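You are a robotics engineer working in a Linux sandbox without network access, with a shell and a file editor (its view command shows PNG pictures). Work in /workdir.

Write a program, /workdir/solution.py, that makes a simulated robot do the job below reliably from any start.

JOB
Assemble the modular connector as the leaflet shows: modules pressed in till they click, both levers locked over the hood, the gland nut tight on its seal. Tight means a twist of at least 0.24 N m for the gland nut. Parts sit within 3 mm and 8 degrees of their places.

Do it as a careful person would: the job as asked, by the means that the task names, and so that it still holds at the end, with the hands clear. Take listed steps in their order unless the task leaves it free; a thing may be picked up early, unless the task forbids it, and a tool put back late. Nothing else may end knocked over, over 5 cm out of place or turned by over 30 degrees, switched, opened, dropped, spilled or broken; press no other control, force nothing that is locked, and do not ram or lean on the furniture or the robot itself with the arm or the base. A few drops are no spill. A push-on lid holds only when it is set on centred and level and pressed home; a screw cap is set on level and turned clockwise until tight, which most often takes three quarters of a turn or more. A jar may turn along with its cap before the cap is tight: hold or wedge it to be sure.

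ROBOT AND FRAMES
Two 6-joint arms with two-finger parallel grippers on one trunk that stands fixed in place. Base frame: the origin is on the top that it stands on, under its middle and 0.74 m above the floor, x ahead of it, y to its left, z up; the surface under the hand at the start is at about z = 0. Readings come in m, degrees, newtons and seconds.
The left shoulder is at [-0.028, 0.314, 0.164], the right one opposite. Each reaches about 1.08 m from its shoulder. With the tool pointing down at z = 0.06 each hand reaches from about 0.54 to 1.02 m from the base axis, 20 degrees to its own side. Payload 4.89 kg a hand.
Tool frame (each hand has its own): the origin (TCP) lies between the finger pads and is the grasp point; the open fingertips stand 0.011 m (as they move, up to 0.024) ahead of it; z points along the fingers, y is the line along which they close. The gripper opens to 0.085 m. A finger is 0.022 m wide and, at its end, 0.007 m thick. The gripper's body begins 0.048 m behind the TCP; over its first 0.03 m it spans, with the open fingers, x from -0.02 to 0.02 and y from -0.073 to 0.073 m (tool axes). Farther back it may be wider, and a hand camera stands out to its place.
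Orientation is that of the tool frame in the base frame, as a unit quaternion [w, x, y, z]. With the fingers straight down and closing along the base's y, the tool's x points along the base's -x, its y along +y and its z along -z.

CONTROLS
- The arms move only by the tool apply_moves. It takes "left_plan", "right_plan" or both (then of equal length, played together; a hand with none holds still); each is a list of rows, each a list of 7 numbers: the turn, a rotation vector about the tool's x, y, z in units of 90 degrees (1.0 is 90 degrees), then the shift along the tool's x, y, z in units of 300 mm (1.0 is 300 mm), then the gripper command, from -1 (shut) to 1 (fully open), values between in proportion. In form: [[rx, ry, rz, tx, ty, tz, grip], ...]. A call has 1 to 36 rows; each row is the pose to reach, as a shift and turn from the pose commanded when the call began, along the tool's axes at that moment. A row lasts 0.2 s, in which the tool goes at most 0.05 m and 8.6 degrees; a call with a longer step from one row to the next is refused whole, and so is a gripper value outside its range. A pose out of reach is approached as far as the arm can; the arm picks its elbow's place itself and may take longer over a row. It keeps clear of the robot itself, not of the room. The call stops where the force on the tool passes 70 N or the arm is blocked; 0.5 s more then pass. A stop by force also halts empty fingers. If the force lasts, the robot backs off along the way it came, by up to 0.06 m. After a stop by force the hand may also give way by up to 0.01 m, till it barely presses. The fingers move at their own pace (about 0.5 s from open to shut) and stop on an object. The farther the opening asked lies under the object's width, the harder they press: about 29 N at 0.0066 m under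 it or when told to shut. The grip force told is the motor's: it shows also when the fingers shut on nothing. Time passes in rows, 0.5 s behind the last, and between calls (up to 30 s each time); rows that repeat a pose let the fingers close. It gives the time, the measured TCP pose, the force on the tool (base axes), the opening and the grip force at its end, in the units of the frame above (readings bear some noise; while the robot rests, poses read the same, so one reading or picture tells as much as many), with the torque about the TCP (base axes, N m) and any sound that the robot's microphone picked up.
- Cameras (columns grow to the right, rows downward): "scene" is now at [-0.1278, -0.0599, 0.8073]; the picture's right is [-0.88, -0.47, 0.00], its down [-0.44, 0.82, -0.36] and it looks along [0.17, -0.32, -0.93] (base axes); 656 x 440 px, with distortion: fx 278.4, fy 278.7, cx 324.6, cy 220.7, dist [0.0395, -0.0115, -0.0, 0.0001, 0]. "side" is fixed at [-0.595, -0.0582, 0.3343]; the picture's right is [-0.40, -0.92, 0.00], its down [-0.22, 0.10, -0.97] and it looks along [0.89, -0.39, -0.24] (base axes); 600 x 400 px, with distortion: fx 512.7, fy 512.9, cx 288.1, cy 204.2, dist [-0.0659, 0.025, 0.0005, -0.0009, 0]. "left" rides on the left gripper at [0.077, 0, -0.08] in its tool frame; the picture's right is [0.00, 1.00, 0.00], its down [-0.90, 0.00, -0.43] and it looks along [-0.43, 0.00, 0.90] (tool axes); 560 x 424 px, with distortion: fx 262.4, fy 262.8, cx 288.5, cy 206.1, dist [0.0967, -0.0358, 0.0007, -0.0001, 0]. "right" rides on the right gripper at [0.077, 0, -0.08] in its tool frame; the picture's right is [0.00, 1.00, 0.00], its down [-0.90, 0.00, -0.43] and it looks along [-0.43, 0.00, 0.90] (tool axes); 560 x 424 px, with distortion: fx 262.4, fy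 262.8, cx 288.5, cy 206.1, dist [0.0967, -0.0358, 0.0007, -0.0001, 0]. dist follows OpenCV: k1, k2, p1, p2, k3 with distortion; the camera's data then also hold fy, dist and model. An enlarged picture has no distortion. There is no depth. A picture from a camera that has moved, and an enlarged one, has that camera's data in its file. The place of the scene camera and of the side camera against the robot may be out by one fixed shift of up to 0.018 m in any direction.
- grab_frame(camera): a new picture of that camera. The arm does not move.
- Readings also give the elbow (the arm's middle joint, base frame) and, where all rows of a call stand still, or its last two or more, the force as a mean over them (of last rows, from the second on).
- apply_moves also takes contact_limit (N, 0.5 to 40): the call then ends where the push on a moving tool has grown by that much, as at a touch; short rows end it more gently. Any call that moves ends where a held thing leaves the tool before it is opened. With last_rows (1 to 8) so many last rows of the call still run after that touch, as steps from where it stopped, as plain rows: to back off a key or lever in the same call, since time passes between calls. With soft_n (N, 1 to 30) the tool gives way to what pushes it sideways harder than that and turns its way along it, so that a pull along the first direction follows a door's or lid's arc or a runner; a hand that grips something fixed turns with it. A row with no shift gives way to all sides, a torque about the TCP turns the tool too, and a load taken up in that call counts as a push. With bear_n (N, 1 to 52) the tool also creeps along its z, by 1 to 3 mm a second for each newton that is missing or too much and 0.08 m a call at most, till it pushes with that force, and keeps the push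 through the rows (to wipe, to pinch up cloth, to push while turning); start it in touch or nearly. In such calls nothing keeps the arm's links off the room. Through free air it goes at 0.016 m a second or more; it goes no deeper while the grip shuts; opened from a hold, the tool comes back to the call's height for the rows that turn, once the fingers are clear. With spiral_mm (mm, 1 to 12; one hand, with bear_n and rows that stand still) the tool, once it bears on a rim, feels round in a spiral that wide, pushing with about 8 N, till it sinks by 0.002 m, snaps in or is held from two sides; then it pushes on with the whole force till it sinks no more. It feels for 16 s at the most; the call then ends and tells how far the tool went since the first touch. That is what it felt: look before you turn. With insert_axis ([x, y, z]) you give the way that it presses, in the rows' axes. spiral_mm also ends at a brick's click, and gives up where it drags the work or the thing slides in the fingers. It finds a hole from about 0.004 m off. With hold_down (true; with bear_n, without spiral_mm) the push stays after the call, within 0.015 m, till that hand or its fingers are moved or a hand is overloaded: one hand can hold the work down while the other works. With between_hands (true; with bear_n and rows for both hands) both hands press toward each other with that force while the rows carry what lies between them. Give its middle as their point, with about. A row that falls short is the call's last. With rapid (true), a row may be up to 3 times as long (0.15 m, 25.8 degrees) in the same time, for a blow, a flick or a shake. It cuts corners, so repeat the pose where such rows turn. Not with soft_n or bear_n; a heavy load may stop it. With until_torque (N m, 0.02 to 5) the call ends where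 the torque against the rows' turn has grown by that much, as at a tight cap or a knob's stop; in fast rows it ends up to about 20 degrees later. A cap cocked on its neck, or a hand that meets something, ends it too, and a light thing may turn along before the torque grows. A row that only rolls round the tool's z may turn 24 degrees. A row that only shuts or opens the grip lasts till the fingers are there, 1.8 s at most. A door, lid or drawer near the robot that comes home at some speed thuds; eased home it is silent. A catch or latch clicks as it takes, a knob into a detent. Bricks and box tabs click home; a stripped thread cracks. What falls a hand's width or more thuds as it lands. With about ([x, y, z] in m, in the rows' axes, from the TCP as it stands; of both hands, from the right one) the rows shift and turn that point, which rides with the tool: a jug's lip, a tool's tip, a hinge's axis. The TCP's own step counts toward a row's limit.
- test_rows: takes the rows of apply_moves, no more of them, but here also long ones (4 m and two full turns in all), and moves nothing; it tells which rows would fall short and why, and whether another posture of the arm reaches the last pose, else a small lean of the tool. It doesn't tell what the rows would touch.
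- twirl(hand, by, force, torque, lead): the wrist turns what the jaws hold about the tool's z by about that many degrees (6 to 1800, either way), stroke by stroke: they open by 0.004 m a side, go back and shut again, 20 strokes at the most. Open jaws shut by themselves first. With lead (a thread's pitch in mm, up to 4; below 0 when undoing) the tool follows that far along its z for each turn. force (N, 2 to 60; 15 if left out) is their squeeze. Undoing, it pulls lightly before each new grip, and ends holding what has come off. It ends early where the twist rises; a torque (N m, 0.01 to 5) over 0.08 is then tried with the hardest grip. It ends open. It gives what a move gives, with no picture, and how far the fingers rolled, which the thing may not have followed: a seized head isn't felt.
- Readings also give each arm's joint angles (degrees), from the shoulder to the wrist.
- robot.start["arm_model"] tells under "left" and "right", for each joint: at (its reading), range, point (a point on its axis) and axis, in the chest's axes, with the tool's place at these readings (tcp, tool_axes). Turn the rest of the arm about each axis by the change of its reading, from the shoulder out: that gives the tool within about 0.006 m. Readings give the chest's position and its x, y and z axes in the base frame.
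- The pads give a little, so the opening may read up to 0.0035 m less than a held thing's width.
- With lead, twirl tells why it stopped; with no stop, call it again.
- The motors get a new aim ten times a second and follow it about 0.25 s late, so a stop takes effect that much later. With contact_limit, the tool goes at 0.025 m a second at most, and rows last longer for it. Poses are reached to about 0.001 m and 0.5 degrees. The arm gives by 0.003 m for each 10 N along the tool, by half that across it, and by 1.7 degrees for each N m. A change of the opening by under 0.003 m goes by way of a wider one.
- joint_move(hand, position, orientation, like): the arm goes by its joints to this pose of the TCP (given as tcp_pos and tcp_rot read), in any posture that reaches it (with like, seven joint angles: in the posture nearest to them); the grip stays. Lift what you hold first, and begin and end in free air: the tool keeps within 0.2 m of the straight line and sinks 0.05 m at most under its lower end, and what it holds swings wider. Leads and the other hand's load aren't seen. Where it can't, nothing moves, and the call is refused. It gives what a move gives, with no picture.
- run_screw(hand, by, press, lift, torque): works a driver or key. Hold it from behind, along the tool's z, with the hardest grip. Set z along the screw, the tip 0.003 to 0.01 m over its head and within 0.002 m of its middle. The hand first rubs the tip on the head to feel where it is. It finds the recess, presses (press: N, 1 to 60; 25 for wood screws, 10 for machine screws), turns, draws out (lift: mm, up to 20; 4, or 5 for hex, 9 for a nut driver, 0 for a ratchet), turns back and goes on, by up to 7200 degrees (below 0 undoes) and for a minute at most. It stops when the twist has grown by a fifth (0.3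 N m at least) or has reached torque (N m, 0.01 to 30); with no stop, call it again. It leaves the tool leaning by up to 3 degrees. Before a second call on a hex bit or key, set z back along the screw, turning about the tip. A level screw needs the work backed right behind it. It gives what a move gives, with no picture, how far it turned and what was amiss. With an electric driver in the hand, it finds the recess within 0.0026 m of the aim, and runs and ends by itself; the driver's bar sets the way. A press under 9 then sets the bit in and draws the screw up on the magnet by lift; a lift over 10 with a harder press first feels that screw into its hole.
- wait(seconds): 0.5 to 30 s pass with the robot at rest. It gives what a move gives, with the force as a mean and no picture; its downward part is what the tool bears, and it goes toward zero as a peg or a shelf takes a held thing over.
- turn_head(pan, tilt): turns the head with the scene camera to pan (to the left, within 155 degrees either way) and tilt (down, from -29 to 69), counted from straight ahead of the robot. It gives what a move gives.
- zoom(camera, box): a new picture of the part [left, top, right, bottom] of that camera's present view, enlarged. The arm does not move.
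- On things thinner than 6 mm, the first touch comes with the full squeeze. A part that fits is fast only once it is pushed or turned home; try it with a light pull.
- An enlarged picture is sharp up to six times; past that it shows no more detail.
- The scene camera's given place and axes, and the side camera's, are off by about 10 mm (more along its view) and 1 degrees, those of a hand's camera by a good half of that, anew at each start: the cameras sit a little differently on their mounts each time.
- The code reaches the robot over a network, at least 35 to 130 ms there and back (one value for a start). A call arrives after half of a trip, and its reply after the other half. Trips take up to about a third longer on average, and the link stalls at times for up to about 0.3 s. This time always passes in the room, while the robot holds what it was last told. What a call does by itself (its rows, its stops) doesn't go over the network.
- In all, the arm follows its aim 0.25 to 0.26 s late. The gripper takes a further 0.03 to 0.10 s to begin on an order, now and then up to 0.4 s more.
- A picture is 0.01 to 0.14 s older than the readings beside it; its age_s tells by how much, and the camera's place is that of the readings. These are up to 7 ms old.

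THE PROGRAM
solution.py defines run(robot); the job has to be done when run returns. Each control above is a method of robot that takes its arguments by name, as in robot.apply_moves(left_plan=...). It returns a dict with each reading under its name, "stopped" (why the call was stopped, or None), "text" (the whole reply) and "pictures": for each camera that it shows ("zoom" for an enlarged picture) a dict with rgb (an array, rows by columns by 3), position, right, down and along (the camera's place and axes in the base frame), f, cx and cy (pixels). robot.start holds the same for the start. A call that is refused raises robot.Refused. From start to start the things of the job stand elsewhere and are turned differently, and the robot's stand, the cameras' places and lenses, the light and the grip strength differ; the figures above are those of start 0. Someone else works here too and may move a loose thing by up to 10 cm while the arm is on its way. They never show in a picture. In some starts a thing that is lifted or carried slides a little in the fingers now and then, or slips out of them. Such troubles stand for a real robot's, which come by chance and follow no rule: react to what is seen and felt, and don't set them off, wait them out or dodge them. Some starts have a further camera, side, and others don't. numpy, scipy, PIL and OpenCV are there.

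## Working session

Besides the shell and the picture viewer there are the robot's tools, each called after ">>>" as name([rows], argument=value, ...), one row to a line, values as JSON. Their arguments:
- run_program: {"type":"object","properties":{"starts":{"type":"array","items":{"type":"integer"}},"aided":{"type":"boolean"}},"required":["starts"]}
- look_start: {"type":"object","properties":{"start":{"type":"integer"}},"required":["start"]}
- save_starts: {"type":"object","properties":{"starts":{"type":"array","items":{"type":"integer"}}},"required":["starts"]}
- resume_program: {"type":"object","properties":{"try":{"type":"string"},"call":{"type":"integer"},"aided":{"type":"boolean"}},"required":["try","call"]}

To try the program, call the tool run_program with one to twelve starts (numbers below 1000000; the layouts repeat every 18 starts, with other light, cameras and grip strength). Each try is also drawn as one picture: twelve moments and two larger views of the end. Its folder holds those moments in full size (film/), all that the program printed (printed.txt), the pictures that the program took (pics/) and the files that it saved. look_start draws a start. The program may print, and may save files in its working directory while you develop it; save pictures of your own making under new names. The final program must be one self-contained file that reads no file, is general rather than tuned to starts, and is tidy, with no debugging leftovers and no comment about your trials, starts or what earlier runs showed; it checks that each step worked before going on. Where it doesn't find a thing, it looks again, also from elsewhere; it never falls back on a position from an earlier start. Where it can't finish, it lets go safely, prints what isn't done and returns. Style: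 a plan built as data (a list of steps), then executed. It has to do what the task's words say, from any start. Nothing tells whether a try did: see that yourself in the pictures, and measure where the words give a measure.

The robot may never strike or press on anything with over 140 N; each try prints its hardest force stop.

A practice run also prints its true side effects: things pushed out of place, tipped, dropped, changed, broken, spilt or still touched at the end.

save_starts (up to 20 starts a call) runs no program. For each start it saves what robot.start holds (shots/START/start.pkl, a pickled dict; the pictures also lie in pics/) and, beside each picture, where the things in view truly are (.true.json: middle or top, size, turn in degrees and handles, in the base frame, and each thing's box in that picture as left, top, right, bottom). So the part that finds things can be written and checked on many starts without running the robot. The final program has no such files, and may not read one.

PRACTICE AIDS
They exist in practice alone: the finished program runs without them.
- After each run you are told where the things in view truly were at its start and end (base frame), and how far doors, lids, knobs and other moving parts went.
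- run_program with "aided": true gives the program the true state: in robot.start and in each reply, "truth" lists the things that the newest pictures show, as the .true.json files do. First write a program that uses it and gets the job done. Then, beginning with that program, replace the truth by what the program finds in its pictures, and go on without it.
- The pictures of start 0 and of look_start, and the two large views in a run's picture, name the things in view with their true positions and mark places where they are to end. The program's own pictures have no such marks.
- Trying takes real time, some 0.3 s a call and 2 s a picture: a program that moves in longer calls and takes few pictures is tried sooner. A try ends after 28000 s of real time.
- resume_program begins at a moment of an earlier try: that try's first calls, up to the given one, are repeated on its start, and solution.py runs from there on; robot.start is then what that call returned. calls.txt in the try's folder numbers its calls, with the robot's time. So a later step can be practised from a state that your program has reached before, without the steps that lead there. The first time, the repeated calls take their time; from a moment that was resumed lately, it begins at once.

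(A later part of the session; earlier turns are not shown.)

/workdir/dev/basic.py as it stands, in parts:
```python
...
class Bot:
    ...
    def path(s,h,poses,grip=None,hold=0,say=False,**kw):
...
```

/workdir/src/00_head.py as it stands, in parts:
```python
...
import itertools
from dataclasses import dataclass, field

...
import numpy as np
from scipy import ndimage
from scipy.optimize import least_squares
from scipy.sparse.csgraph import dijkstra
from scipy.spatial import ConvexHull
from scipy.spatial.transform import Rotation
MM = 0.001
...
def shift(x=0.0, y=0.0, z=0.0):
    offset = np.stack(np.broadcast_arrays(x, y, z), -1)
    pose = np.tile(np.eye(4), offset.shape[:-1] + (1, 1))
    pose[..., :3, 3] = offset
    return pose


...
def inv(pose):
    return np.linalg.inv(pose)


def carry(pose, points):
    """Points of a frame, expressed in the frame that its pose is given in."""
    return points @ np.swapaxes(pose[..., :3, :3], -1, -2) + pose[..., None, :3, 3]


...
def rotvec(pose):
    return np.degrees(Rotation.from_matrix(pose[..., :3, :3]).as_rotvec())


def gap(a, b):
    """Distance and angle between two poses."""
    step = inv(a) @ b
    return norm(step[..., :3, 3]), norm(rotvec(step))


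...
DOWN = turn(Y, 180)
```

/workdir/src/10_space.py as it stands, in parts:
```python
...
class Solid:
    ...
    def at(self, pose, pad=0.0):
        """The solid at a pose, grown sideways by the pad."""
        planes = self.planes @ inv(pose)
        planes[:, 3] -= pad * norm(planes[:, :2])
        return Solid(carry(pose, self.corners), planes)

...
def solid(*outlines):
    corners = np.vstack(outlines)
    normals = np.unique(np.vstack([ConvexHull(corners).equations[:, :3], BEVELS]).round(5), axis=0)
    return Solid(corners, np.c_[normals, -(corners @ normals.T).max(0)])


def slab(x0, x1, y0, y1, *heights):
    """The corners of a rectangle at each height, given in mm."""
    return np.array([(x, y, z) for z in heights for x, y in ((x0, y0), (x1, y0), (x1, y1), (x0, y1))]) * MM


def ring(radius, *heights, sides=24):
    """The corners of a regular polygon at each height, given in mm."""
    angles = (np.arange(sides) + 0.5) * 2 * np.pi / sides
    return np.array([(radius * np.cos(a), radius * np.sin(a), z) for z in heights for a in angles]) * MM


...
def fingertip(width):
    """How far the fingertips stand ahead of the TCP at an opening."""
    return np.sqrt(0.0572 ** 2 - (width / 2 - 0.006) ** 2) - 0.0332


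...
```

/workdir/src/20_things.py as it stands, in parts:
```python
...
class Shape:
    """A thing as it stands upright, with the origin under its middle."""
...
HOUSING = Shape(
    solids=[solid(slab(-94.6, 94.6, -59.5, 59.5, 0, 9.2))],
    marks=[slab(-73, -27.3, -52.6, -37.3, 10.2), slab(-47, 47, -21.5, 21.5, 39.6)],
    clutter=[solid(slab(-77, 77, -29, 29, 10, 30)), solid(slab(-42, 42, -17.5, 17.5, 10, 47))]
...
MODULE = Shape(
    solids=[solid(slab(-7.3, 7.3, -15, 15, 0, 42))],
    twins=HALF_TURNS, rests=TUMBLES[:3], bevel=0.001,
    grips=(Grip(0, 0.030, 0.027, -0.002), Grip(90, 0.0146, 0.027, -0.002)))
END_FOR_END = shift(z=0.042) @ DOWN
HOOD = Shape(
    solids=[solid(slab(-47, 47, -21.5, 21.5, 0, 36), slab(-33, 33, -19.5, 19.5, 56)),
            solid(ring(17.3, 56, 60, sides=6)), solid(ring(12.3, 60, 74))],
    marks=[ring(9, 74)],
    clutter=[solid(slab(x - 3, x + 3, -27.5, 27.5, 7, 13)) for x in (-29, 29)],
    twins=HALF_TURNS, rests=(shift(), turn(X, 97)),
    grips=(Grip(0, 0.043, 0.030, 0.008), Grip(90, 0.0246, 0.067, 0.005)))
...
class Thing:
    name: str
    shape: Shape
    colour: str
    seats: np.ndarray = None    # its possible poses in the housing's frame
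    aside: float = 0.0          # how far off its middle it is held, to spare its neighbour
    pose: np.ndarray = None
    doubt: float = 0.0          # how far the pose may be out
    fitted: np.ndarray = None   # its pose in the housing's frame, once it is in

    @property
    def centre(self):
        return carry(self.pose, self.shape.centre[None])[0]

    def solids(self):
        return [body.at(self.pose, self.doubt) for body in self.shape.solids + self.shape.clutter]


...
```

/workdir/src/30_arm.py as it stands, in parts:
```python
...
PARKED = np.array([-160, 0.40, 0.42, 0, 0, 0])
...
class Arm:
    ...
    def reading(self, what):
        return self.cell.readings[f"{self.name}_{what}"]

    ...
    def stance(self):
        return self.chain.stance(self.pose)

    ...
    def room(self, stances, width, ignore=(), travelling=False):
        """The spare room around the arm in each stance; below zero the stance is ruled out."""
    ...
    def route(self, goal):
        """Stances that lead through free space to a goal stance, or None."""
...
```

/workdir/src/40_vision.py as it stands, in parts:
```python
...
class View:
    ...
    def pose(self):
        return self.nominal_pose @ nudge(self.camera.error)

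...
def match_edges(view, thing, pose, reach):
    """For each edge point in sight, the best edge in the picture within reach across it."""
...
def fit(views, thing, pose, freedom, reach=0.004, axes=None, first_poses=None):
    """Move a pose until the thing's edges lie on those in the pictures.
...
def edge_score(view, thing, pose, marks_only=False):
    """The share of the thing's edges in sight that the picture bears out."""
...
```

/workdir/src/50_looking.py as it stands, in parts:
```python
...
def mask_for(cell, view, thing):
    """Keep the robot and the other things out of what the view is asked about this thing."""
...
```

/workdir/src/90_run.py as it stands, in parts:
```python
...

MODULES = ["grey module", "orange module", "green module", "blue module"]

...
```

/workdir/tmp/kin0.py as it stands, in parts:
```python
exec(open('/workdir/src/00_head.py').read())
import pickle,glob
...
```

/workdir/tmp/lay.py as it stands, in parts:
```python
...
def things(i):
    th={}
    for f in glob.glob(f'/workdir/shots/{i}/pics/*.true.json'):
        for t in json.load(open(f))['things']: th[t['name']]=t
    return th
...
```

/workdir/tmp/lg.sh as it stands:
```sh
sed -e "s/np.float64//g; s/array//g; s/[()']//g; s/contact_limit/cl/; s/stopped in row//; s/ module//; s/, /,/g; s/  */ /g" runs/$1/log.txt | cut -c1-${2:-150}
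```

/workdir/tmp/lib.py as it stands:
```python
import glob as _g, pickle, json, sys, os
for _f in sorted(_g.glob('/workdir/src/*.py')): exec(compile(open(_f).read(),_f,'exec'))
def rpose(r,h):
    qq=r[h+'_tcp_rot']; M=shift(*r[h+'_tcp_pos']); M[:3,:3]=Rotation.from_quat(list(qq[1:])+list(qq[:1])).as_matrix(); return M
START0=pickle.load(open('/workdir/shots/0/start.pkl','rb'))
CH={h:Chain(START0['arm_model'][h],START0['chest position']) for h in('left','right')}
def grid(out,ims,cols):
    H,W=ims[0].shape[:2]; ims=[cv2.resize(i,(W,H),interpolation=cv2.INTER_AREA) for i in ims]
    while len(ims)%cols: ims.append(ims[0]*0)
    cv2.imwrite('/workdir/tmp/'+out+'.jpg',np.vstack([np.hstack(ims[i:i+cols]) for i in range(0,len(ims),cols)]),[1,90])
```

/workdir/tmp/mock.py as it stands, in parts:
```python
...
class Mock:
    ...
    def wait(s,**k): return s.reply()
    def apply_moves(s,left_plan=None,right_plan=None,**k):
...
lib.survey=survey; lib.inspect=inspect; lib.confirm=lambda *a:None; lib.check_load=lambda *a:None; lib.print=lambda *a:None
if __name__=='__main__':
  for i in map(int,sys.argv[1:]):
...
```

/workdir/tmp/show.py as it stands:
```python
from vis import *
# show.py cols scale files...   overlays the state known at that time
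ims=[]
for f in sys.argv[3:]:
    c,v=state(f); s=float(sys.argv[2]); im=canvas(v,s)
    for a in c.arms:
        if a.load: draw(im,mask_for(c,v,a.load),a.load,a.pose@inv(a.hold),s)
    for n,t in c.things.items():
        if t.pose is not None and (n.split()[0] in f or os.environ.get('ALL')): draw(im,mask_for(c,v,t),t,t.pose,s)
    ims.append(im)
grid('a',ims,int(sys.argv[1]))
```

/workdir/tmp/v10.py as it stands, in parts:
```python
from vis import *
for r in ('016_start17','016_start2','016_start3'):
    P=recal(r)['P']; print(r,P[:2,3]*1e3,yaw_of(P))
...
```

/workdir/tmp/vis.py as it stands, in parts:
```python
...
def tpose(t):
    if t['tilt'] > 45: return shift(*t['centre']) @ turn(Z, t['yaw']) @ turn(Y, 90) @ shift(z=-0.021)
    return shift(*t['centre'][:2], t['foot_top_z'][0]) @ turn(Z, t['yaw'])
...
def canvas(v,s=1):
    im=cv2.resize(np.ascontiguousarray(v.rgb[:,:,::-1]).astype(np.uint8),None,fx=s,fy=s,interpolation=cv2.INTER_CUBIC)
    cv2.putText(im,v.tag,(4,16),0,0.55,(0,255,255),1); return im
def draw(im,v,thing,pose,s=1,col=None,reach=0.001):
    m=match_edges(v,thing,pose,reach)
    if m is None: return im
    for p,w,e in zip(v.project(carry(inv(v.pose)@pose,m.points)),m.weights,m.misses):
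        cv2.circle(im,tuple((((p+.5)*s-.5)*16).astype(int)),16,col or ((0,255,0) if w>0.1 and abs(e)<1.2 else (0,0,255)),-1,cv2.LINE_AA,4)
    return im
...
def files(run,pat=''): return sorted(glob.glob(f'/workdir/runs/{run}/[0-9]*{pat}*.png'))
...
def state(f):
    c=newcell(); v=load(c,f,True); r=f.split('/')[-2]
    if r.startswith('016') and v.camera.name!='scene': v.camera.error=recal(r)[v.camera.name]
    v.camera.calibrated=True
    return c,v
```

```bash
cd /workdir && python3 - <<'EOF'
p='src/20_things.py'; s=open(p).read()
s=s.replace("slab(-94.6, 94.6, -59.5, 59.5, 0, 9.2)","slab(-94.5, 94.5, -59.4, 59.4, 0, 9.2)").replace("slab(-73, -27.3, -52.6, -37.3, 10.2), slab(-47, 47, -21.5, 21.5, 39.6)","slab(-72.5, -27.5, -52.5, -37.5, 10.2), slab(-46.9, 46.9, -21.4, 21.4, 39.6)")
open(p,'w').write(s)
EOF
rm tmp/cal_*; for s in 2 3; do bash tmp/lg.sh 016_start$s 135 | grep -E "load|held|setback|pick" ; done; grep -n "left the" -r runs/016_start2/calls.txt | head -3; sed -n 262,272p runs/016_start2/calls.txt | cut -c1-200
```

```text
 pick 52 nut right tilt 20 room 0.004 open 0.054
 load 61 nut True [-0. 0.7 -0.8] [-0.1 -0.4 0.1] w 0.0305 [-0.1,-1.6, 0.3],tilt,0.2,0,yaw,39.9,40.0
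setback: the nut slipped out of the fingers
 pick 76 grey right tilt 0 room 0.03 open 0.054
 load 86 grey True [-2.6 0.2 4.3] [-0.1 1.5 0. ] w 0.0302 [-0.2,-2.8,-5.1],tilt,1.2,0,yaw,-90.2,90.0
 # 95 r {} [0.1632,0.224,0.092] F [-0.7,0.7,-0.1] M [0.01,0.0,-0.01] w 0.0 31.2 4 right hand: the held thing 
setback: the right arm was stopped: 4 right hand: the held thing left the tool; the commanded pose is now the measured one
 pick 115 orange right tilt 0 room 0.019 open 0.054
 load 124 orange True [-1.7 0.2 4.4] [-0.1 1.4 0. ] w 0.0297 [-0.4,-2.8,-4.2],tilt,1.5,0,yaw,-91.0,-91.0
 # 133 r {} [0.1638,0.2057,0.0918] F [0.5,-0.5,0.1] M [-0.03,0.01,-0.02] w 0.0 31.4 4 right hand: the held thing 
setback: the right arm was stopped: 4 right hand: the held thing left the tool; the commanded pose is now the measured one
 pick 156 green right tilt 0 room 0.023 open 0.054
 load 165 green True [-0.1 0.1 -1.2] [-0.1 -2.3 0. ] w 0.0299 [-0.1,-1.3, 2.3],tilt,2.2,1,yaw,-90.7,-90.0
 # 174 r {} [0.162,0.1846,0.0901] F [0.0,-0.4,-0.7] M [0.0,-0.03,-0.01] w 0.0002 30.7 3 right hand: the held thing 
setback: the right arm was stopped: 3 right hand: the held thing left the tool; the commanded pose is now the measured one
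 pick 197 blue right tilt 0 room 0.032 open 0.054
 # 204 r {} [0.1966,0.2421,0.1343] F [0.2,0.1,-0.7] M [0.03,0.01,-0.04] w 0.0001 27.4 21 right hand: the held thin 
setback: the blue slipped out of the fingers
 pick 219 blue right tilt 0 room 0.008 open 0.054
 load 228 blue True [-0.1 0. 1.4] [-0. 1.5 0. ] w 0.0299 [-0.1, 1.3,-2.7],tilt,1.5,0,yaw,-90.4,90.0
 # 237 r {} [0.1613,0.1702,0.0936] F [0.0,1.0,0.2] M [-0.01,0.01,0.01] w 0.0 28.3 6 right hand: the held thing 
setback: the right arm was stopped: 6 right hand: the held thing left the tool; the commanded pose is now the measured one
 pick 260 hood right tilt 0 room 0.043 open 0.067
 load 270 hood False [0. 0. 0.] [0. 0. 0.] w 0.0433 [-0.3, 0.2,-0.5],tilt,0.0,0,yaw,-91.1,89.0
setback: the hood has slid in the fingers
 load 282 hood False [0. 0. 0.] [0. 0. 0.] w 0.0428 [ 0.4,-0.2, 4.4],tilt,0.3,0,yaw,40.0,-140.0
 pick 290 hood right tilt 0 room 0.043 open 0.067
 load 299 hood False [0. 0. 0.] [0. 0. 0.] w 0.0426 [ 0. ,-0.7, 0.1],tilt,0.0,0,yaw,-90.8,89.0
setback: the hood has slid in the fingers
 # 308 r {} [0.4552,-0.2017,0.168] F [0.1,-0.1,-0.1] M [-0.02,-0.01,0.0] w 0.0 26.3 33 right hand: the held thin thud
setback: the hood slipped out of the fingers
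 pick 326 hood right tilt 49 room 0.043 open 0.049
setback: the fingers met something on the way to the hood
 pick 50 grey left tilt 0 room 0.043 open 0.054
 load 59 grey True [ 0.8 -0. -0.5] [-0.1 -1.8 0.1] w 0.0297 [-0.5,-0.4, 1.4],tilt,2.0,0,yaw,-0.2,-1.0
 pick 78 orange left tilt 0 room 0.043 open 0.054
 load 88 orange True [-1.2 0. 0.6] [-0. 0.7 0. ] w 0.0301 [ 1.5, 0.1,-0.3],tilt,0.8,0,yaw,19.9,21.0
 pick 104 grey right tilt 0 room 0.035 open 0.054
 load 113 grey True [ 1.2 -0. -0.4] [ 0. 1.9 -0. ] w 0.0295 [0.2,0.5,0.5],tilt,1.7,1,yaw,-133.8,47.0
setback: the right arm fell short
 pick 141 orange right tilt 0 room 0.024 open 0.054
 load 150 orange True [1.2 0.5 1.3] [-0.2 -2. 0.1] w 0.0298 [-1.5,-0.5, 2. ],tilt,2.3,0,yaw,-133.5,47.0
 pick 164 green right tilt 0 room 0.037 open 0.054
 load 173 green True [-0.5 0.4 0.4] [-0.2 1.1 0.1] w 0.0301 [ 0.3, 1. ,-0.1],tilt,1.2,0,yaw,-133.8,46.0
setback: the green has not clicked in
setback: not found: green
setback: the right arm has no free way
setback: the right arm has no free way
setback: the right arm has no free way
262 589.5 s zoom
263 591.0 s apply_moves
264 594.6 s apply_moves
265 596.2 s apply_moves
266 599.2 s apply_moves
267 604.2 s apply_moves
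268 607.5 s apply_moves
269 607.5 s zoom
270 607.7 s zoom
271 616.5 s apply_moves
272 623.6 s apply_moves
```

```bash
cd /workdir/tmp && OMP_NUM_THREADS=1 python3 show.py 3 1.1 ../runs/016_start2/{086,124,165,228,270,061}*.png
```

```text
(no output)
```

View /workdir/tmp/a.jpg

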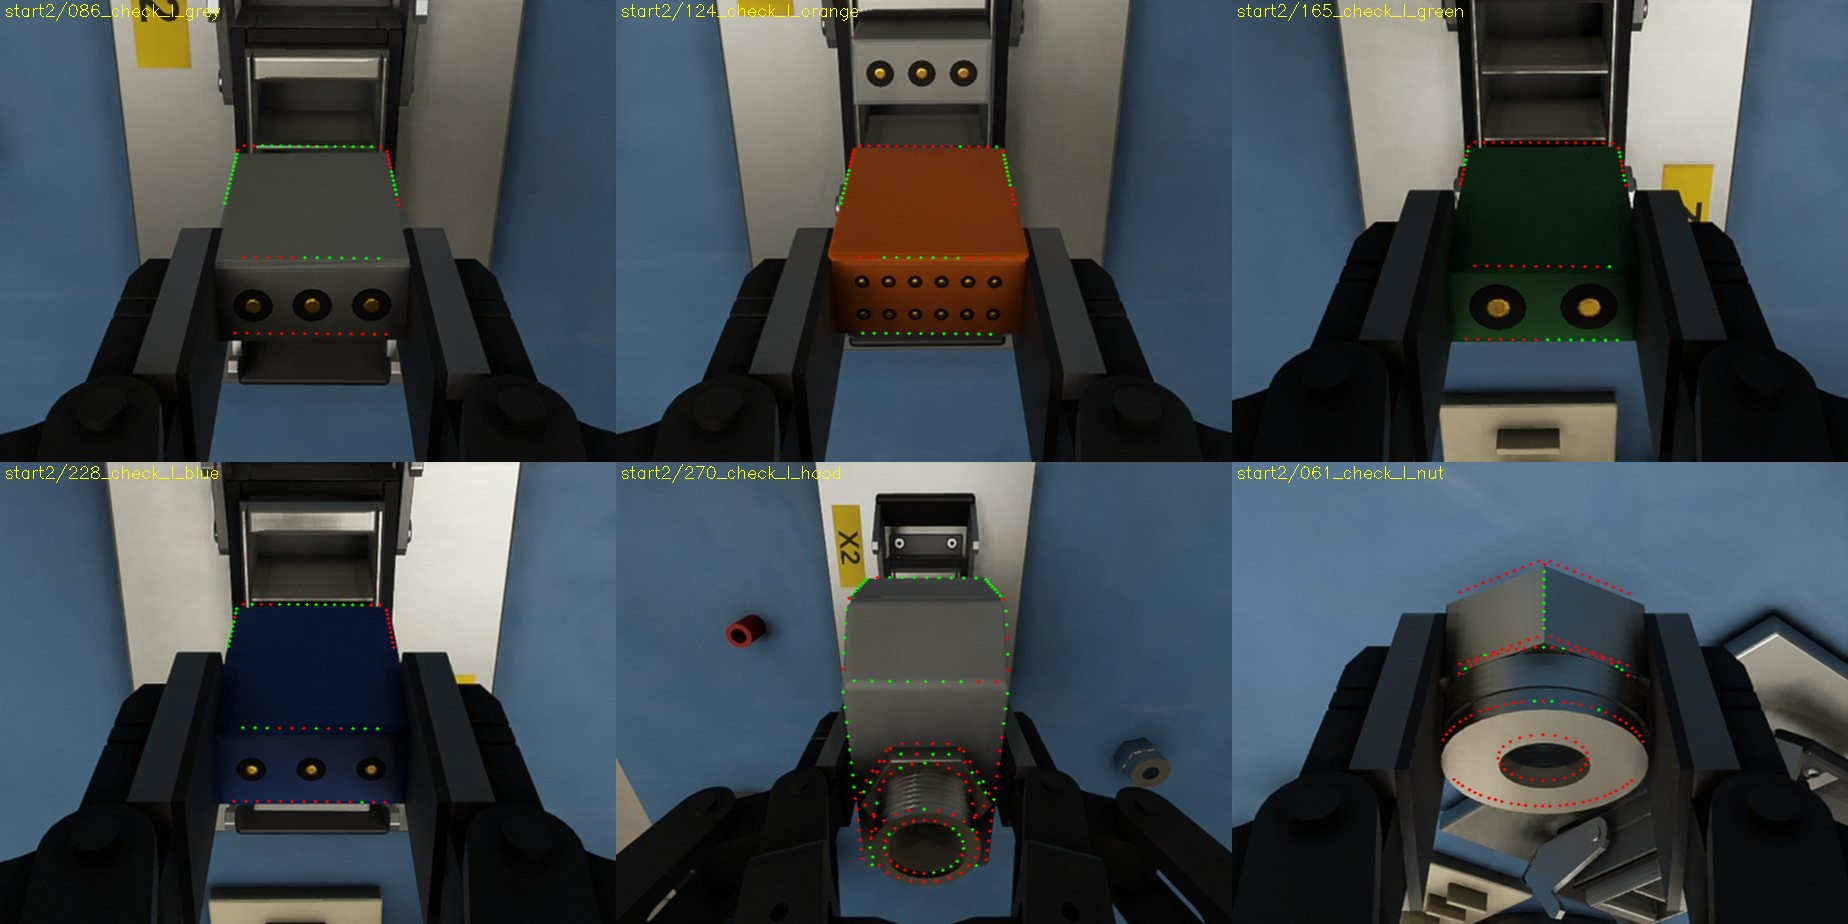

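```bash
cd /workdir/tmp && cat > tune.py <<'EOF'
from vis import *
def strength(v,t,p):
    m=match_edges(v,t,p,0.001)
    if m is None: return 0
    s=max(0.7,0.0003*v.f/gap(v.pose,p)[0]); return np.mean(np.sqrt(m.weights)*np.exp(-0.5*(m.misses/s)**2))
def samples(name,pats):
    out=[]
    for r in ('016_start17','016_start2','016_start3'):
        for f in files(r,name.split()[0]):
            if not any(p in f for p in pats): continue
            c,v=state(f); t=c.things[name]; k=v.truth.get(name)
            if not k or k['tilt']>3: continue
            arm=[a for a in c.arms if a.load is t]
            if arm: v.robot_outlines=[]
            mask_for(c,v,t); out.append([v,tpose(k),bool(arm)])
    return out
def tune(name,colour,build,par,pats,rounds=2,span=1.0):
    S=samples(name,pats); print(name,len(S))
    def th(p): return Thing(name,build(**p),colour)
    for rd in range(rounds):
        t=th(par)
        for s in S: s[1]=fit([s[0]],t,s[1],np.array([3,3,0.05*s[2],0,0,3]),0.002)
        print('  score',np.mean([strength(v,t,p) for v,p,_ in S]).round(3),np.array([edge_score(v,t,p) for v,p,_ in S]))
        for k in par:
            vals=par[k]+np.linspace(-1,1,9)*span/(rd+1); sc=[]
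            for x in vals:
                t=th(dict(par,**{k:x})); sc.append(np.mean([strength(v,t,p) for v,p,_ in S]))
            par[k]=round(float(vals[np.argmax(np.convolve(np.pad(sc,1,'edge'),[1,2,1],'valid'))]),2)
        print('  ',par)
    return S,th(par)
def mod(n,rows=1):
    def b(r,pitch,hx,hy,top,sep=0): return Shape([solid(slab(-hx,hx,-hy,hy,0,top))],marks=[ring(r,top+0.2,sides=12)+np.array([x,(k-(n-1)/2)*pitch,0])*MM for k in range(n) for x in ((0,) if rows==1 else (-sep,sep))],bevel=0.001)
    return b
if __name__=='__main__':
  if sys.argv[1]=='m':
    for c,n,r,p in (('grey',3,3,9),('green',2,4,14),('blue',3,2.3,9)): tune(c+' module',c,mod(n),dict(r=r,pitch=p,hx=7.3,hy=15,top=42),('check','confirm','inspect'))
    tune('orange module','orange',mod(6,2),dict(r=1.2,pitch=4.1,sep=3,hx=7.3,hy=15,top=42),('check','confirm','inspect'),span=0.6)
  else:
    def hood(hx,hy,sh,tx,ty,top,hr,hz,nr,nz,br): return Shape([solid(slab(-hx,hx,-hy,hy,0,sh),slab(-tx,tx,-ty,ty,top)),solid(ring(hr,top,hz,sides=6)),solid(ring(nr,hz,nz))],marks=[ring(br,nz)],clutter=HOOD.clutter)
    S,t=tune('hood','grey',hood,dict(hx=47,hy=21.5,sh=36,tx=33,ty=19.5,top=56,hr=17.3,hz=60,nr=12.3,nz=74,br=9),('check','confirm','inspect'),3,2)
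    grid('a',[draw(canvas(v,1.1),v,t,p,1.1) for v,p,_ in S[:6]],3)
EOF
(OMP_NUM_THREADS=1 python3 tune.py m > a.txt 2>&1 & OMP_NUM_THREADS=1 python3 tune.py h > b.txt 2>&1; wait); cat a.txt b.txt
```

```text
grey module 13
  score 0.721 [0.98 1.   0.97 0.99 0.92 0.96 0.94 0.97 0.93 0.97 0.98 0.99 0.86]
   {'r': 3.0, 'pitch': 9.0, 'hx': 7.3, 'hy': 15.0, 'top': 42.0}
  score 0.717 [0.98 1.   0.97 0.99 0.92 0.95 0.94 0.97 0.93 0.97 0.98 0.99 0.95]
   {'r': 3.0, 'pitch': 9.0, 'hx': 7.3, 'hy': 15.12, 'top': 42.0}
green module 10
  score 0.686 [0.96 0.98 0.93 0.91 0.96 0.98 0.93 0.96 1.   0.89]
   {'r': 4.5, 'pitch': 14.0, 'hx': 7.3, 'hy': 15.0, 'top': 42.0}
  score 0.738 [0.99 0.98 0.94 0.9  0.98 0.98 0.93 0.96 1.   0.93]
   {'r': 4.38, 'pitch': 14.0, 'hx': 7.3, 'hy': 15.0, 'top': 42.0}
blue module 8
  score 0.757 [0.98 0.99 0.97 0.99 1.   0.94 0.95 0.94]
   {'r': 2.05, 'pitch': 9.0, 'hx': 7.3, 'hy': 15.0, 'top': 42.0}
  score 0.756 [0.98 0.99 0.97 0.99 1.   0.95 0.94 0.94]
   {'r': 2.17, 'pitch': 9.0, 'hx': 7.3, 'hy': 15.0, 'top': 42.0}
orange module 13
  score 0.762 [0.99 1.   0.96 0.97 0.99 0.98 0.96 0.96 0.96 0.99 0.99 0.99 0.95]
   {'r': 1.2, 'pitch': 3.95, 'sep': 3.0, 'hx': 7.3, 'hy': 15.0, 'top': 42.0}
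  score 0.785 [0.99 1.   0.96 0.97 0.99 0.98 0.96 0.96 0.97 0.99 1.   0.99 0.95]
   {'r': 1.12, 'pitch': 4.03, 'sep': 3.0, 'hx': 7.3, 'hy': 15.0, 'top': 42.0}
hood 10
  score 0.492 [0.73 0.8  0.71 0.8  0.81 0.66 0.55 0.79 0.78 0.59]
   {'hx': 47.0, 'hy': 21.5, 'sh': 35.5, 'tx': 33.5, 'ty': 19.5, 'top': 56.0, 'hr': 16.8, 'hz': 60.0, 'nr': 12.3, 'nz': 74.0, 'br': 9.0}
  score 0.519 [0.77 0.81 0.71 0.86 0.87 0.76 0.53 0.89 0.91 0.58]
   {'hx': 47.25, 'hy': 21.5, 'sh': 34.5, 'tx': 33.75, 'ty': 19.5, 'top': 56.0, 'hr': 16.8, 'hz': 60.25, 'nr': 12.55, 'nz': 74.25, 'br': 9.25}
  score 0.569 [0.81 0.83 0.73 0.82 0.89 0.83 0.67 0.94 0.92 0.77]
   {'hx': 47.42, 'hy': 21.5, 'sh': 34.33, 'tx': 33.75, 'ty': 19.5, 'top': 56.0, 'hr': 16.97, 'hz': 60.58, 'nr': 12.38, 'nz': 74.25, 'br': 9.25}
```

View /workdir/tmp/a.jpg

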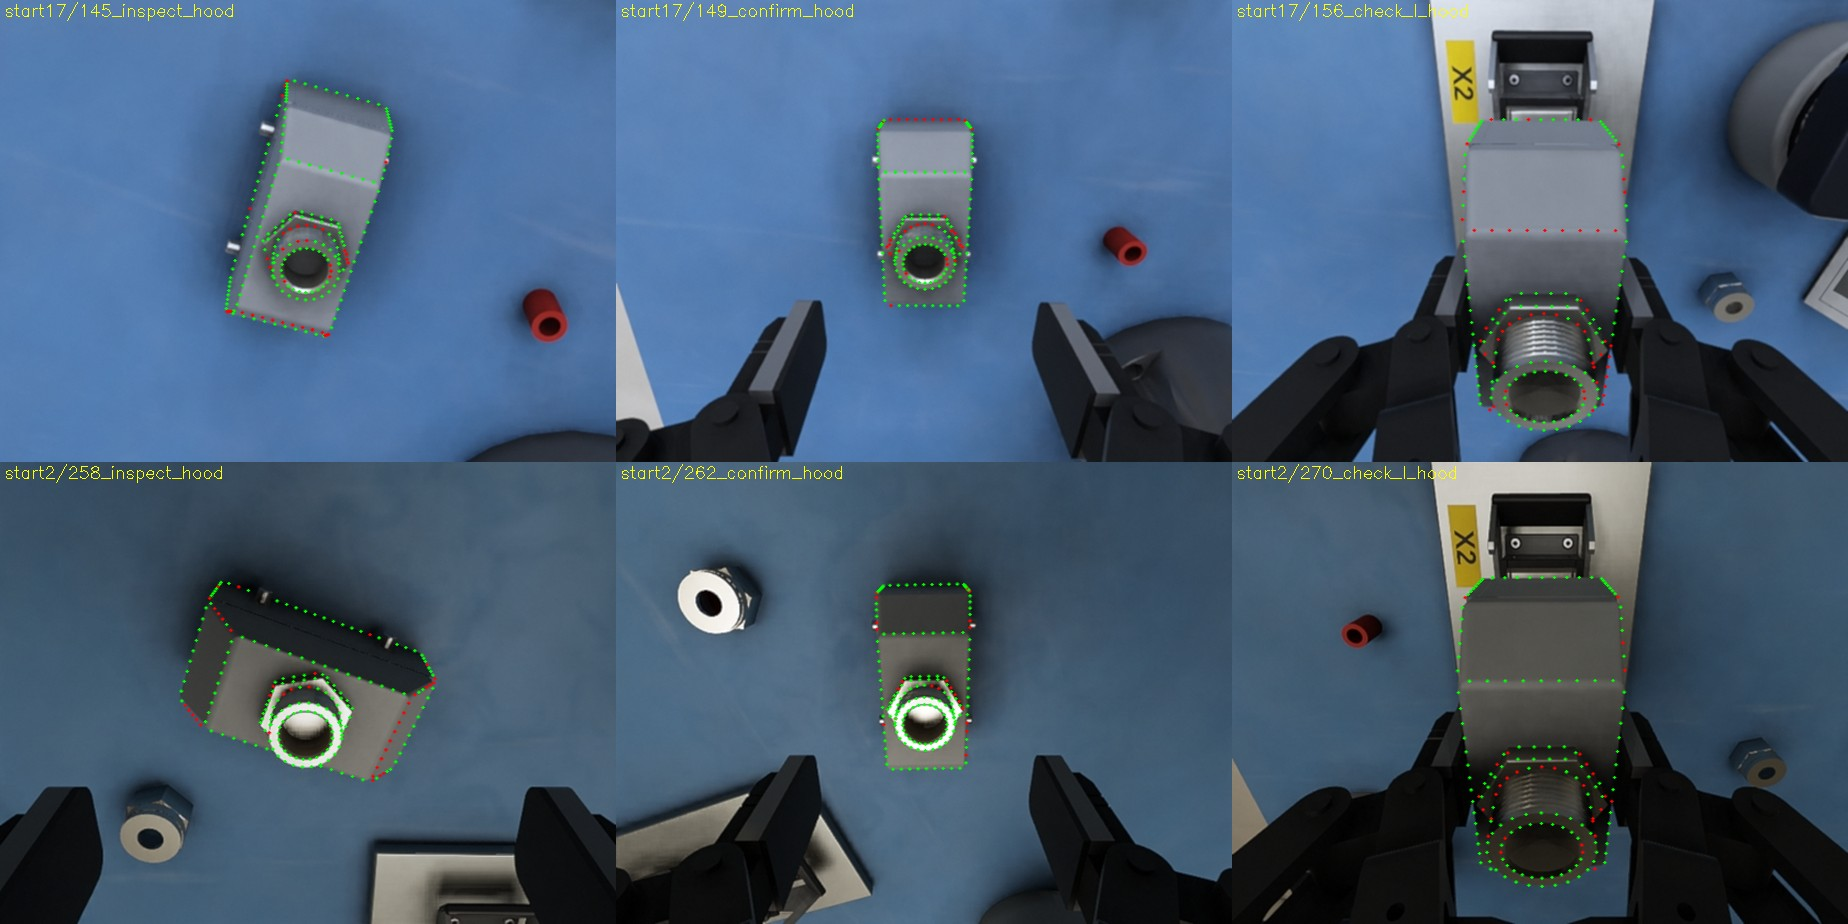

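```bash
cd /workdir && python3 - <<'EOF'
p='src/20_things.py'; s=open(p).read()
s=s.replace('''    solids=[solid(slab(-47, 47, -21.5, 21.5, 0, 36), slab(-33, 33, -19.5, 19.5, 56)),
            solid(ring(17.3, 56, 60, sides=6)), solid(ring(12.3, 60, 74))],
    marks=[ring(9, 74)],''','''    solids=[solid(slab(-47.4, 47.4, -21.5, 21.5, 0, 34.5), slab(-33.6, 33.6, -19.5, 19.5, 56)),
            solid(ring(17, 56, 60.5, sides=6)), solid(ring(12.4, 60.5, 74.1))],
    marks=[ring(9.2, 74.1)],''')
s=s.replace('''END_FOR_END = shift(z=0.042) @ DOWN
''','''END_FOR_END = shift(z=0.042) @ DOWN
CONTACTS = {"grey": (3, [0], [-9, 0, 9]), "orange": (1.15, [-3, 3], range(-10, 11, 4)),      # radius, xs, ys in mm
            "green": (4.4, [0], [-7, 7]), "blue": (2.1, [0], [-9, 0, 9])}
CLOSE_UPS = {colour + " module": replace(MODULE, marks=[ring(radius, 42.2, sides=12) + (x * MM, y * MM, 0)
                                                        for x in xs for y in ys])
             for colour, (radius, xs, ys) in CONTACTS.items()}
''')
s=s.replace('''    def solids(self):
        return [body.at(self.pose, self.doubt)''','''    @property
    def close_up(self):
        """The thing as it looks from near by, where a module shows its contacts."""
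        return replace(self, shape=CLOSE_UPS.get(self.name, self.shape))

    def solids(self):
        return [body.at(self.pose, self.doubt)''')
open(p,'w').write(s)
p='src/00_head.py'; s=open(p).read()
s=s.replace("from dataclasses import dataclass, field","from dataclasses import dataclass, field, replace").replace("from scipy import ndimage\nfrom scipy.optimize import least_squares\nfrom scipy.sparse.csgraph import dijkstra\n","")
open(p,'w').write(s)
EOF
cd tmp; cat > v13.py <<'EOF'
from vis import *
for r in ('016_start17','016_start2','016_start3'):
    for f in files(r,'check_l'):
        c,v=state(f); arm=[a for a in c.arms if a.load][0]; part=arm.load; k=v.truth[part.name]
        v.robot_outlines=[]; mask_for(c,v,part); E=arm.pose@inv(arm.hold); pads=arm.pose@shift(z=fingertip(arm.width)-0.006); t=part.close_up
        def e(p): return np.r_[arm.pose[:3,:3].T@(carry(p,part.shape.centre[None])[0]-k['centre'])*1e3, rotvec(inv(pads)@p@inv(E)@pads)[1], edge_score(v,t,p)]
        a=fit([v],t,E,np.array([2,1,0,0,0,0.1]),0.003,pads); b=fit([v],t,a,np.array([2,1,1,0,1,0.1]),0.003,pads)
        print(v.tag[5:].ljust(22),e(E)[:3],e(a),e(b))
EOF
OMP_NUM_THREADS=1 python3 v13.py
```

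```text
17/060_check_l_grey    [ 1.24 -0.52 -1.21] [ 0.24 -0.21 -1.21  0.    0.84] [-0.85 -0.3   0.   -0.21  0.95]
17/083_check_l_orange  [-0.23  0.56 -1.98] [ 0.67  0.94 -1.98  0.    0.92] [-0.98  0.85 -0.13 -0.21  0.94]
17/107_check_l_green   [ 0.26 -0.51  0.28] [-1.   -0.37  0.28 -0.    0.95] [-1.03 -0.39  0.24 -0.5   0.95]
17/130_check_l_blue    [ 0.33  0.45 -1.21] [ 0.27  0.63 -1.21 -0.    0.94] [-0.43  0.56 -0.45 -0.06  0.97]
17/156_check_l_hood    [-0.41  0.03 -0.89] [ 0.3   0.07 -0.89  0.    0.53] [-0.76  0.19  0.04 -0.13  0.74]
17/275_check_l_seal    [-0.38 -0.13 -1.32] [-0.19 -0.16 -1.32  0.    0.89] [-0.42 -0.07 -0.37  2.51  0.93]
17/292_check_l_seal    [-1.84 -0.12 -0.02] [-0.98  0.05 -0.02 -0.    0.95] [-1.08  0.05  0.17  0.53  0.96]
17/307_check_l_seal    [-0.32 -0.6  -0.29] [ 0.04 -0.29 -0.29  0.    0.98] [-0.4  -0.31  0.25 -0.19  0.99]
2/061_check_l_nut      [0.96 0.41 0.18] [-0.32  0.61  0.18  0.    0.91] [ 0.49  0.64 -0.99 -0.11  0.96]
2/086_check_l_grey     [ 0.43 -0.39  0.81] [-0.7  -0.23  0.81  0.    0.96] [-0.24 -0.23  0.43  1.16  0.94]
2/124_check_l_orange   [-0.57 -0.58 -0.22] [-0.51 -0.37 -0.22  0.    0.99] [-0.74 -0.36 -0.16 -0.53  0.98]
2/165_check_l_green    [ 0.55 -0.01 -1.11] [ 0.18  0.21 -1.11 -0.    0.92] [-0.46  0.2  -0.43 -0.46  0.95]
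2/228_check_l_blue     [-0.7   0.09  1.29] [-0.99  0.3   1.29  0.    0.94] [-0.7   0.29  0.9   0.13  0.94]
2/270_check_l_hood     [ 0.19 -0.3   0.41] [-0.62  0.04  0.41 -0.    0.65] [-0.15  0.02 -0.22 -0.09  0.81]
2/282_check_l_hood     [-0.12 -0.44 -4.49] [-0.5  -0.45 -4.49 -0.    0.37] [-1.13 -0.18 -2.04  1.42  0.5 ]
2/299_check_l_hood     [-0.7   0.01 -0.19] [-1.19  0.27 -0.19 -0.    0.74] [-0.78  0.26 -0.62  0.21  0.84]
3/059_check_l_grey     [-0.95 -0.3  -0.91] [ 0.18  0.12 -0.91 -0.    0.82] [-1.1   0.04  0.18 -0.72  0.86]
3/088_check_l_orange   [ 0.09 -0.4  -0.31] [-0.13  0.07 -0.31  0.    0.92] [-1.08  0.13  0.28 -0.96  0.99]
3/113_check_l_grey     [-0.03 -0.14 -0.09] [-0.66 -0.2  -0.09 -0.    0.93] [-0.02 -0.28 -1.33 -1.42  0.98]
3/150_check_l_orange   [-0.52  0.3  -3.33] [ 0.59  0.29 -3.33 -0.    0.39] [-1.32  0.17  0.42 -0.11  0.95]
3/173_check_l_green    [-0.02  0.17 -0.31] [-0.91  0.04 -0.31  0.    0.96] [-0.85  0.04 -0.49 -0.57  0.95]
```

```bash
cd /workdir && sed -n '/load 113/,/confirm 133/p;/load 173/,/not found/p' runs/016_start3/log.txt | cut -c1-200; cat dev/e5b.py; sed -n '110,122p' runs/016_start3/calls.txt
```

```text
  load 113 grey module True [ 1.2 -0.  -0.4] [ 0.   1.9 -0. ] w 0.0295 (array([0.2, 0.5, 0.5]), 'tilt', np.float64(1.7), 1, 'yaw', np.float64(-133.8), 47.0)
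   # 115 r {'contact_limit': 6} [0.2193, 0.3254, 0.1012] F [0.3, 0.1, 0.5] M [-0.01, -0.03, 0.01] w 0.0295 24.5  
   # 116 r {'bear_n': 25} [0.2203, 0.3255, 0.0761] F [1.7, -4.6, 25.1] M [-0.06, -0.13, -0.02] w 0.0295 24.8  snap
setback: the right arm fell short
   # 128 TEST right hand would fall short: row 24, 25, 26, 27, 28, 29, 30, 31, 32, 33, 34, 35, 36 (row 24: joint 6 at its end (1 is at the shoulder); short by 0.011 m and 34.0 degrees; another posture
  confirm 133 housing [-1.   1.4] (array([-0.4,  0.7,  3. ]), 'tilt', np.float64(0.0), 0, 'yaw', np.float64(-133.4), -133.0)
  load 173 green module True [-0.5  0.4  0.4] [-0.2  1.1  0.1] w 0.0301 (array([ 0.3,  1. , -0.1]), 'tilt', np.float64(1.2), 0, 'yaw', np.float64(-133.8), 46.0)
   # 175 r {'contact_limit': 6} [0.1935, 0.2978, 0.1017] F [0.0, -0.1, 0.1] M [0.02, 0.0, 0.0] w 0.0301 24.3  
   # 176 r {'bear_n': 25} [0.1949, 0.2985, 0.0757] F [-2.0, -7.9, 25.6] M [-0.16, -0.01, -0.01] w 0.0301 25.2  snap
   # 180 r {'contact_limit': 8} [0.1954, 0.2989, 0.0862] F [2.7, -2.5, 0.1] M [-0.13, -0.25, 0.01] w 0.0297 25.2  
   # 181 r {'bear_n': 30} [0.1958, 0.3, 0.0794] F [2.7, -8.3, 28.2] M [-0.11, -0.2, 0.0] w 0.0297 24.8  
   # 182 r {} [0.1942, 0.2976, 0.1299] F [-0.2, -1.3, -0.1] M [-0.01, 0.0, 0.01] w 0.0297 24.7  pop
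setback: the green module has not clicked in
   # 199 TEST right hand would fall short: row 33, 34, 35, 36 (row 33: joint 6 at its end (1 is at the shoulder); short by 0.014 m and 46.0 degrees; another posture of the arm reaches the last pose)
  inspect 229 green module None
  inspect 287 green module None
   # 336 TEST right hand would fall short: row 30, 31, 32, 33, 34, 35, 36 (row 30: joint 6 at its end (1 is at the shoulder); short by 0.009 m and 33.0 degrees; another posture of the arm reaches the 
   # 337 TEST right hand would fall short: row 26, 27, 28, 29, 30, 31, 32, 33, 34, 35, 36 (row 26: joint 6 at its end (1 is at the shoulder); short by 0.009 m and 30.0 degrees; another posture of the 
   # 394 TEST right hand would fall short: row 32, 33, 34, 35, 36 (row 32: joint 6 at its end (1 is at the shoulder); short by 0.009 m and 31.0 degrees; another posture of the arm reaches the last pos
   # 395 TEST right hand would fall short: row 33, 34, 35, 36 (row 33: joint 6 at its end (1 is at the shoulder); short by 0.009 m and 41.0 degrees; another posture of the arm reaches the last pose)
   # 396 TEST right hand would fall short: row 28, 29, 30, 31, 32, 33, 34, 35, 36 (row 28: joint 6 at its end (1 is at the shoulder); short by 0.008 m and 33.0 degrees; another posture of the arm reac
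   # 397 TEST right hand would fall short: row 29, 30, 31, 32, 33, 34, 35, 36 (row 29: joint 6 at its end (1 is at the shoulder); short by 0.01 m and 35.0 degrees; another posture of the arm reaches t
setback: not found: green module
def run(robot):
    b=Bot(robot); h='right'
    c=np.array([0.1635,0.0552,0]); y=97.3; RH=rz(y)
    for sg in (-1,1):
        lean=15
        R=RH@ry(sg*lean)@R0
        def tcp(x,z):
            corner=np.array([sg*0.011,0,0.024])
            return c+RH@[sg*x/1000,0,z/1000]-R@corner
        b.go(h,b.pose(h)[0]*[1,1,0]+[0,0,0.17],grip=-1)
        b.go(h,tcp(84,140),R); b.go(h,tcp(84,40),R); b.go(h,tcp(82,19),R,say=True,contact_limit=5)
        pts=[(78,19),(76,19.5)]
        for d in np.arange(4,51,3):
            s=7-3*d/50; a=np.radians(2.5+d)
            pts.append((28+46*np.cos(a)+3*0.966-s*0.259,24+46*np.sin(a)-3*0.259-s*0.966))
        pts+=[(56,56),(54,56)]
        b.path(h,[(tcp(*p),R) for p in pts],contact_limit=7,say=True)
        b.go(h,tcp(75,60),R); b.last['truth']=b.shot('scene','s')['truth']; tell(b,'lever'); tell(b,'housing')
110 285.3 s apply_moves
111 288.0 s apply_moves
112 288.1 s zoom
113 288.2 s zoom
114 289.8 s apply_moves
115 291.6 s apply_moves
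116 294.9 s apply_moves
117 296.5 s apply_moves
118 297.9 s apply_moves
119 300.0 s apply_moves
120 308.0 s apply_moves
121 313.5 s apply_moves
122 316.7 s apply_moves
```

```bash
cd /workdir && cat > solution.py <<'EOF'
def run(robot):
    def say(tag, r): print(tag, r['t'], r['right_tcp_pos'], r['right_tcp_rot'], r['right_contact_force'], r['right_grip_width'], r['stopped'])
    def mv(tag, z, g, n=2, **o): say(tag, robot.apply_moves(right_plan=[[0,0,0,0,0,z/300,g]]*n, **o))
    mv('bear', 0, -1, 14, bear_n=25)
    say('wait', robot.wait(seconds=1))
    mv('zero', 0, -1)
    mv('open', 0, 0)
    mv('up', -22, 0, 3)
    mv('shut', 0, -1, 3)
    mv('bear', 0, -1, 14, bear_n=30)
    mv('zero', 0, -1)
    mv('up', -5, -1, 3)
    mv('up', -5, -1, 3)
    mv('up', -10, -1, 3)
EOF
```

```text
(no output)
```

>>> resume_program(try="016_start3", call=115)

```text
start 3: the program ran to its end; ended at 310 s after 11 calls; force stops 0; side effects: x2 module power is still touched; picture: runs/019_start3/film.png
truly, at the start (base frame, m): connector housing middle [0.204, 0.308, 0.024], turned -133.0 degrees; connector hood middle [0.059, 0.15, 0.037], turned -47.0 degrees; gland seal middle [0.018, 0.243, 0.011], turned -83.0 degrees; grey power module middle [0.541, 0.496, 0.021], turned 8.0 degrees; orange signal module middle [0.519, 0.371, 0.021], turned -78.0 degrees; green data module middle [0.246, 0.168, 0.021], turned 32.0 degrees; blue air module middle [0.345, 0.285, 0.021], turned -19.0 degrees; gland nut middle [0.188, 0.042, 0.011], turned -93.0 degrees; module board middle [0.346, 0.46, 0.009], turned -135.0 degrees; leaflet middle [0.433, 0.062, 0.133], turned -134.0 degrees; left locking lever middle [0.245, 0.351, 0.026], turned to 50.0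 degrees (shut 0.0, open 50.0); right locking lever middle [0.164, 0.264, 0.026], turned to 50.0 degrees (shut 0.0, open 50.0)
truly, at the end (base frame, m): connector housing middle [0.203, 0.307, 0.024], turned -133.0 degrees; connector hood middle [0.059, 0.15, 0.037], turned -47.0 degrees; gland seal middle [0.018, 0.243, 0.011], turned -83.0 degrees; grey power module middle [0.222, 0.327, 0.046], turned 47.0 degrees; orange signal module middle [0.15, -0.061, 0.021], turned 21.0 degrees; green data module middle [0.246, 0.168, 0.021], turned 32.0 degrees; blue air module middle [0.345, 0.285, 0.021], turned -19.0 degrees; gland nut middle [0.188, 0.042, 0.011], turned -93.0 degrees; left locking lever middle [0.244, 0.351, 0.026], turned to 50.0 degrees (shut 0.0, open 50.0); right locking lever middle [0.163, 0.264, 0.026], turned to 50.0 degrees (shut 0.0, open 50.0); module board middle [0.346, 0.46, 0.009], turned -135.0 degrees; leaflet middle [0.433, 0.062, 0.133], turned -134.0 degrees
truly, parts that move: left locking lever turns from 0 (shut) to 50 (open) degrees: 50 at the start, 50 to 50 on the way, 50 at the end; right locking lever turns from 0 (shut) to 50 (open) degrees: 50 at the start, 50 to 50 on the way, 50 at the end
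bear 294.9 [0.2202, 0.3255, 0.0762] [0.004, 0.918, 0.396, -0.01] [2.0, -5.6, 25.8] 0.0299 None
wait 296.5 [0.2202, 0.3255, 0.0762] [0.004, 0.918, 0.396, -0.01] [2.6, -5.2, 25.7] 0.0299 None
zero 297.4 [0.2202, 0.3255, 0.0762] [0.004, 0.918, 0.396, -0.01] [2.4, -5.6, 25.7] 0.0299 None
open 299.4 [0.2202, 0.3254, 0.0764] [0.004, 0.918, 0.396, -0.009] [1.0, -0.3, -1.1] 0.0432 None
up 300.6 [0.2204, 0.3256, 0.0855] [0.006, 0.918, 0.396, -0.015] [-0.2, 0.0, -0.7] 0.0427 None
shut 301.9 [0.2205, 0.3256, 0.0857] [0.006, 0.918, 0.396, -0.015] [0.4, -0.6, 2.0] 0.0299 None
bear 305.3 [0.221, 0.3264, 0.0778] [0.005, 0.918, 0.396, -0.009] [2.9, -6.2, 26.6] 0.0299 None
zero 306.2 [0.221, 0.3264, 0.0778] [0.005, 0.918, 0.396, -0.009] [1.9, -6.8, 27.0] 0.0299 None
up 307.4 [0.221, 0.3263, 0.0778] [0.005, 0.918, 0.396, -0.009] [2.7, -3.2, 15.6] 0.0299 None
up 308.5 [0.221, 0.3263, 0.0779] [0.005, 0.918, 0.396, -0.009] [4.7, -0.8, 6.9] 0.0299 None
up 309.7 [0.2204, 0.3261, 0.0795] [0.006, 0.918, 0.396, -0.011] [4.5, 2.3, -3.8] 0.0299 None
```

```bash
cd /workdir/tmp && tail -22 ../runs/016_start3/log.txt | cut -c1-160 | head -12; cat > v14.py <<'EOF'
from vis import *
fs=files('016_start3'); print([os.path.basename(f)[:-4] for f in fs[-70:]])
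for f in fs[-3:]:
    c,v=state(f)
    for a in c.arms: print(a.name,a.stance,a.reading('joint angles'),a.room(a.stance[None],a.width,travelling=True), a.route(PARKED) is not None)
EOF
OMP_NUM_THREADS=1 python3 v14.py
```

```text
   # 337 TEST right hand would fall short: row 26, 27, 28, 29, 30, 31, 32, 33, 34, 35, 36 (row 26: joint 6 at its end (1 is at the shoulder); short by 0.009 m a
   # 394 TEST right hand would fall short: row 32, 33, 34, 35, 36 (row 32: joint 6 at its end (1 is at the shoulder); short by 0.009 m and 31.0 degrees; another
   # 395 TEST right hand would fall short: row 33, 34, 35, 36 (row 33: joint 6 at its end (1 is at the shoulder); short by 0.009 m and 41.0 degrees; another pos
   # 396 TEST right hand would fall short: row 28, 29, 30, 31, 32, 33, 34, 35, 36 (row 28: joint 6 at its end (1 is at the shoulder); short by 0.008 m and 33.0 
   # 397 TEST right hand would fall short: row 29, 30, 31, 32, 33, 34, 35, 36 (row 29: joint 6 at its end (1 is at the shoulder); short by 0.01 m and 35.0 degre
setback: not found: green module
   # 490 TEST right hand would fall short: row 33, 34, 35, 36 (row 33: joint 6 at its end (1 is at the shoulder); short by 0.013 m and 46.0 degrees; another pos
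  inspect 520 green module None
  inspect 541 green module None
  inspect 581 green module None
setback: the right arm has no free way
setback: the right arm has no free way
['257_look_el_', '264_look_el_', '268_look_el_', '272_look_el_', '275_look_el_', '281_look_el_', '284_look_el_', '287_inspect_green', '294_look_el_', '301_look_el_', '308_look_el_', '315_look_el_', '321_look_el_', '326_look_el_', '330_look_el_', '333_look_el_', '342_look_el_', '349_look_el_', '355_look_el_', '359_look_el_', '365_look_el_', '372_look_el_', '380_look_el_', '384_look_el_', '388_look_el_', '391_look_el_', '402_look_el_', '409_look_el_', '413_look_el_', '416_look_el_', '420_look_el_', '423_look_el_', '426_look_el_', '430_look_el_', '435_look_el_', '439_look_el_', '446_look_el_', '452_look_el_', '458_look_el_', '464_look_el_', '468_look_el_', '471_look_el_', '474_look_el_', '482_scene', '485_look_el_', '488_look_el_', '495_look_el_', '498_look_el_', '501_look_el_', '504_look_el_', '511_look_el_', '517_look_el_', '520_inspect_green', '528_look_el_', '534_look_el_', '537_look_el_', '541_inspect_green', '544_look_el_', '547_look_el_', '550_look_el_', '553_look_el_', '560_look_el_', '564_look_el_', '568_look_el_', '571_look_el_', '578_look_el_', '581_inspect_green', '588_look_el_', '595_look_el_', '599_look_el_']
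left [-21.69   0.23   0.31  -0.    -0.41 -91.74] [-21.6, -38.7, 0.0, 132.3, 93.5, 90.5, -91.6] [0.04] True
right [-160.32    0.4     0.42    0.15    0.49   -0.35] [-160.3, -12.5, 0.0, 101.6, 89.1, 89.6, -0.3] [0.04] True
left [-159.93    0.4     0.42   -0.34   -0.06    0.15] [-160.0, -12.8, 0.0, 102.0, 89.5, 90.0, 0.1] [0.03] True
right [ 72.45   0.69   0.31   0.54  -0.19 -37.25] [72.4, 29.2, 0.0, 70.3, 98.9, 90.1, -37.3] [0.03] True
left [-159.91    0.4     0.42   -0.34   -0.06    0.16] [-160.0, -12.8, 0.0, 102.0, 89.5, 90.0, 0.1] [0.04] True
right [108.48   0.46   0.34  -3.78 -18.07  77.7 ] [108.5, -3.0, 0.0, 107.0, 107.8, 108.1, 77.7] [0.02] False
```

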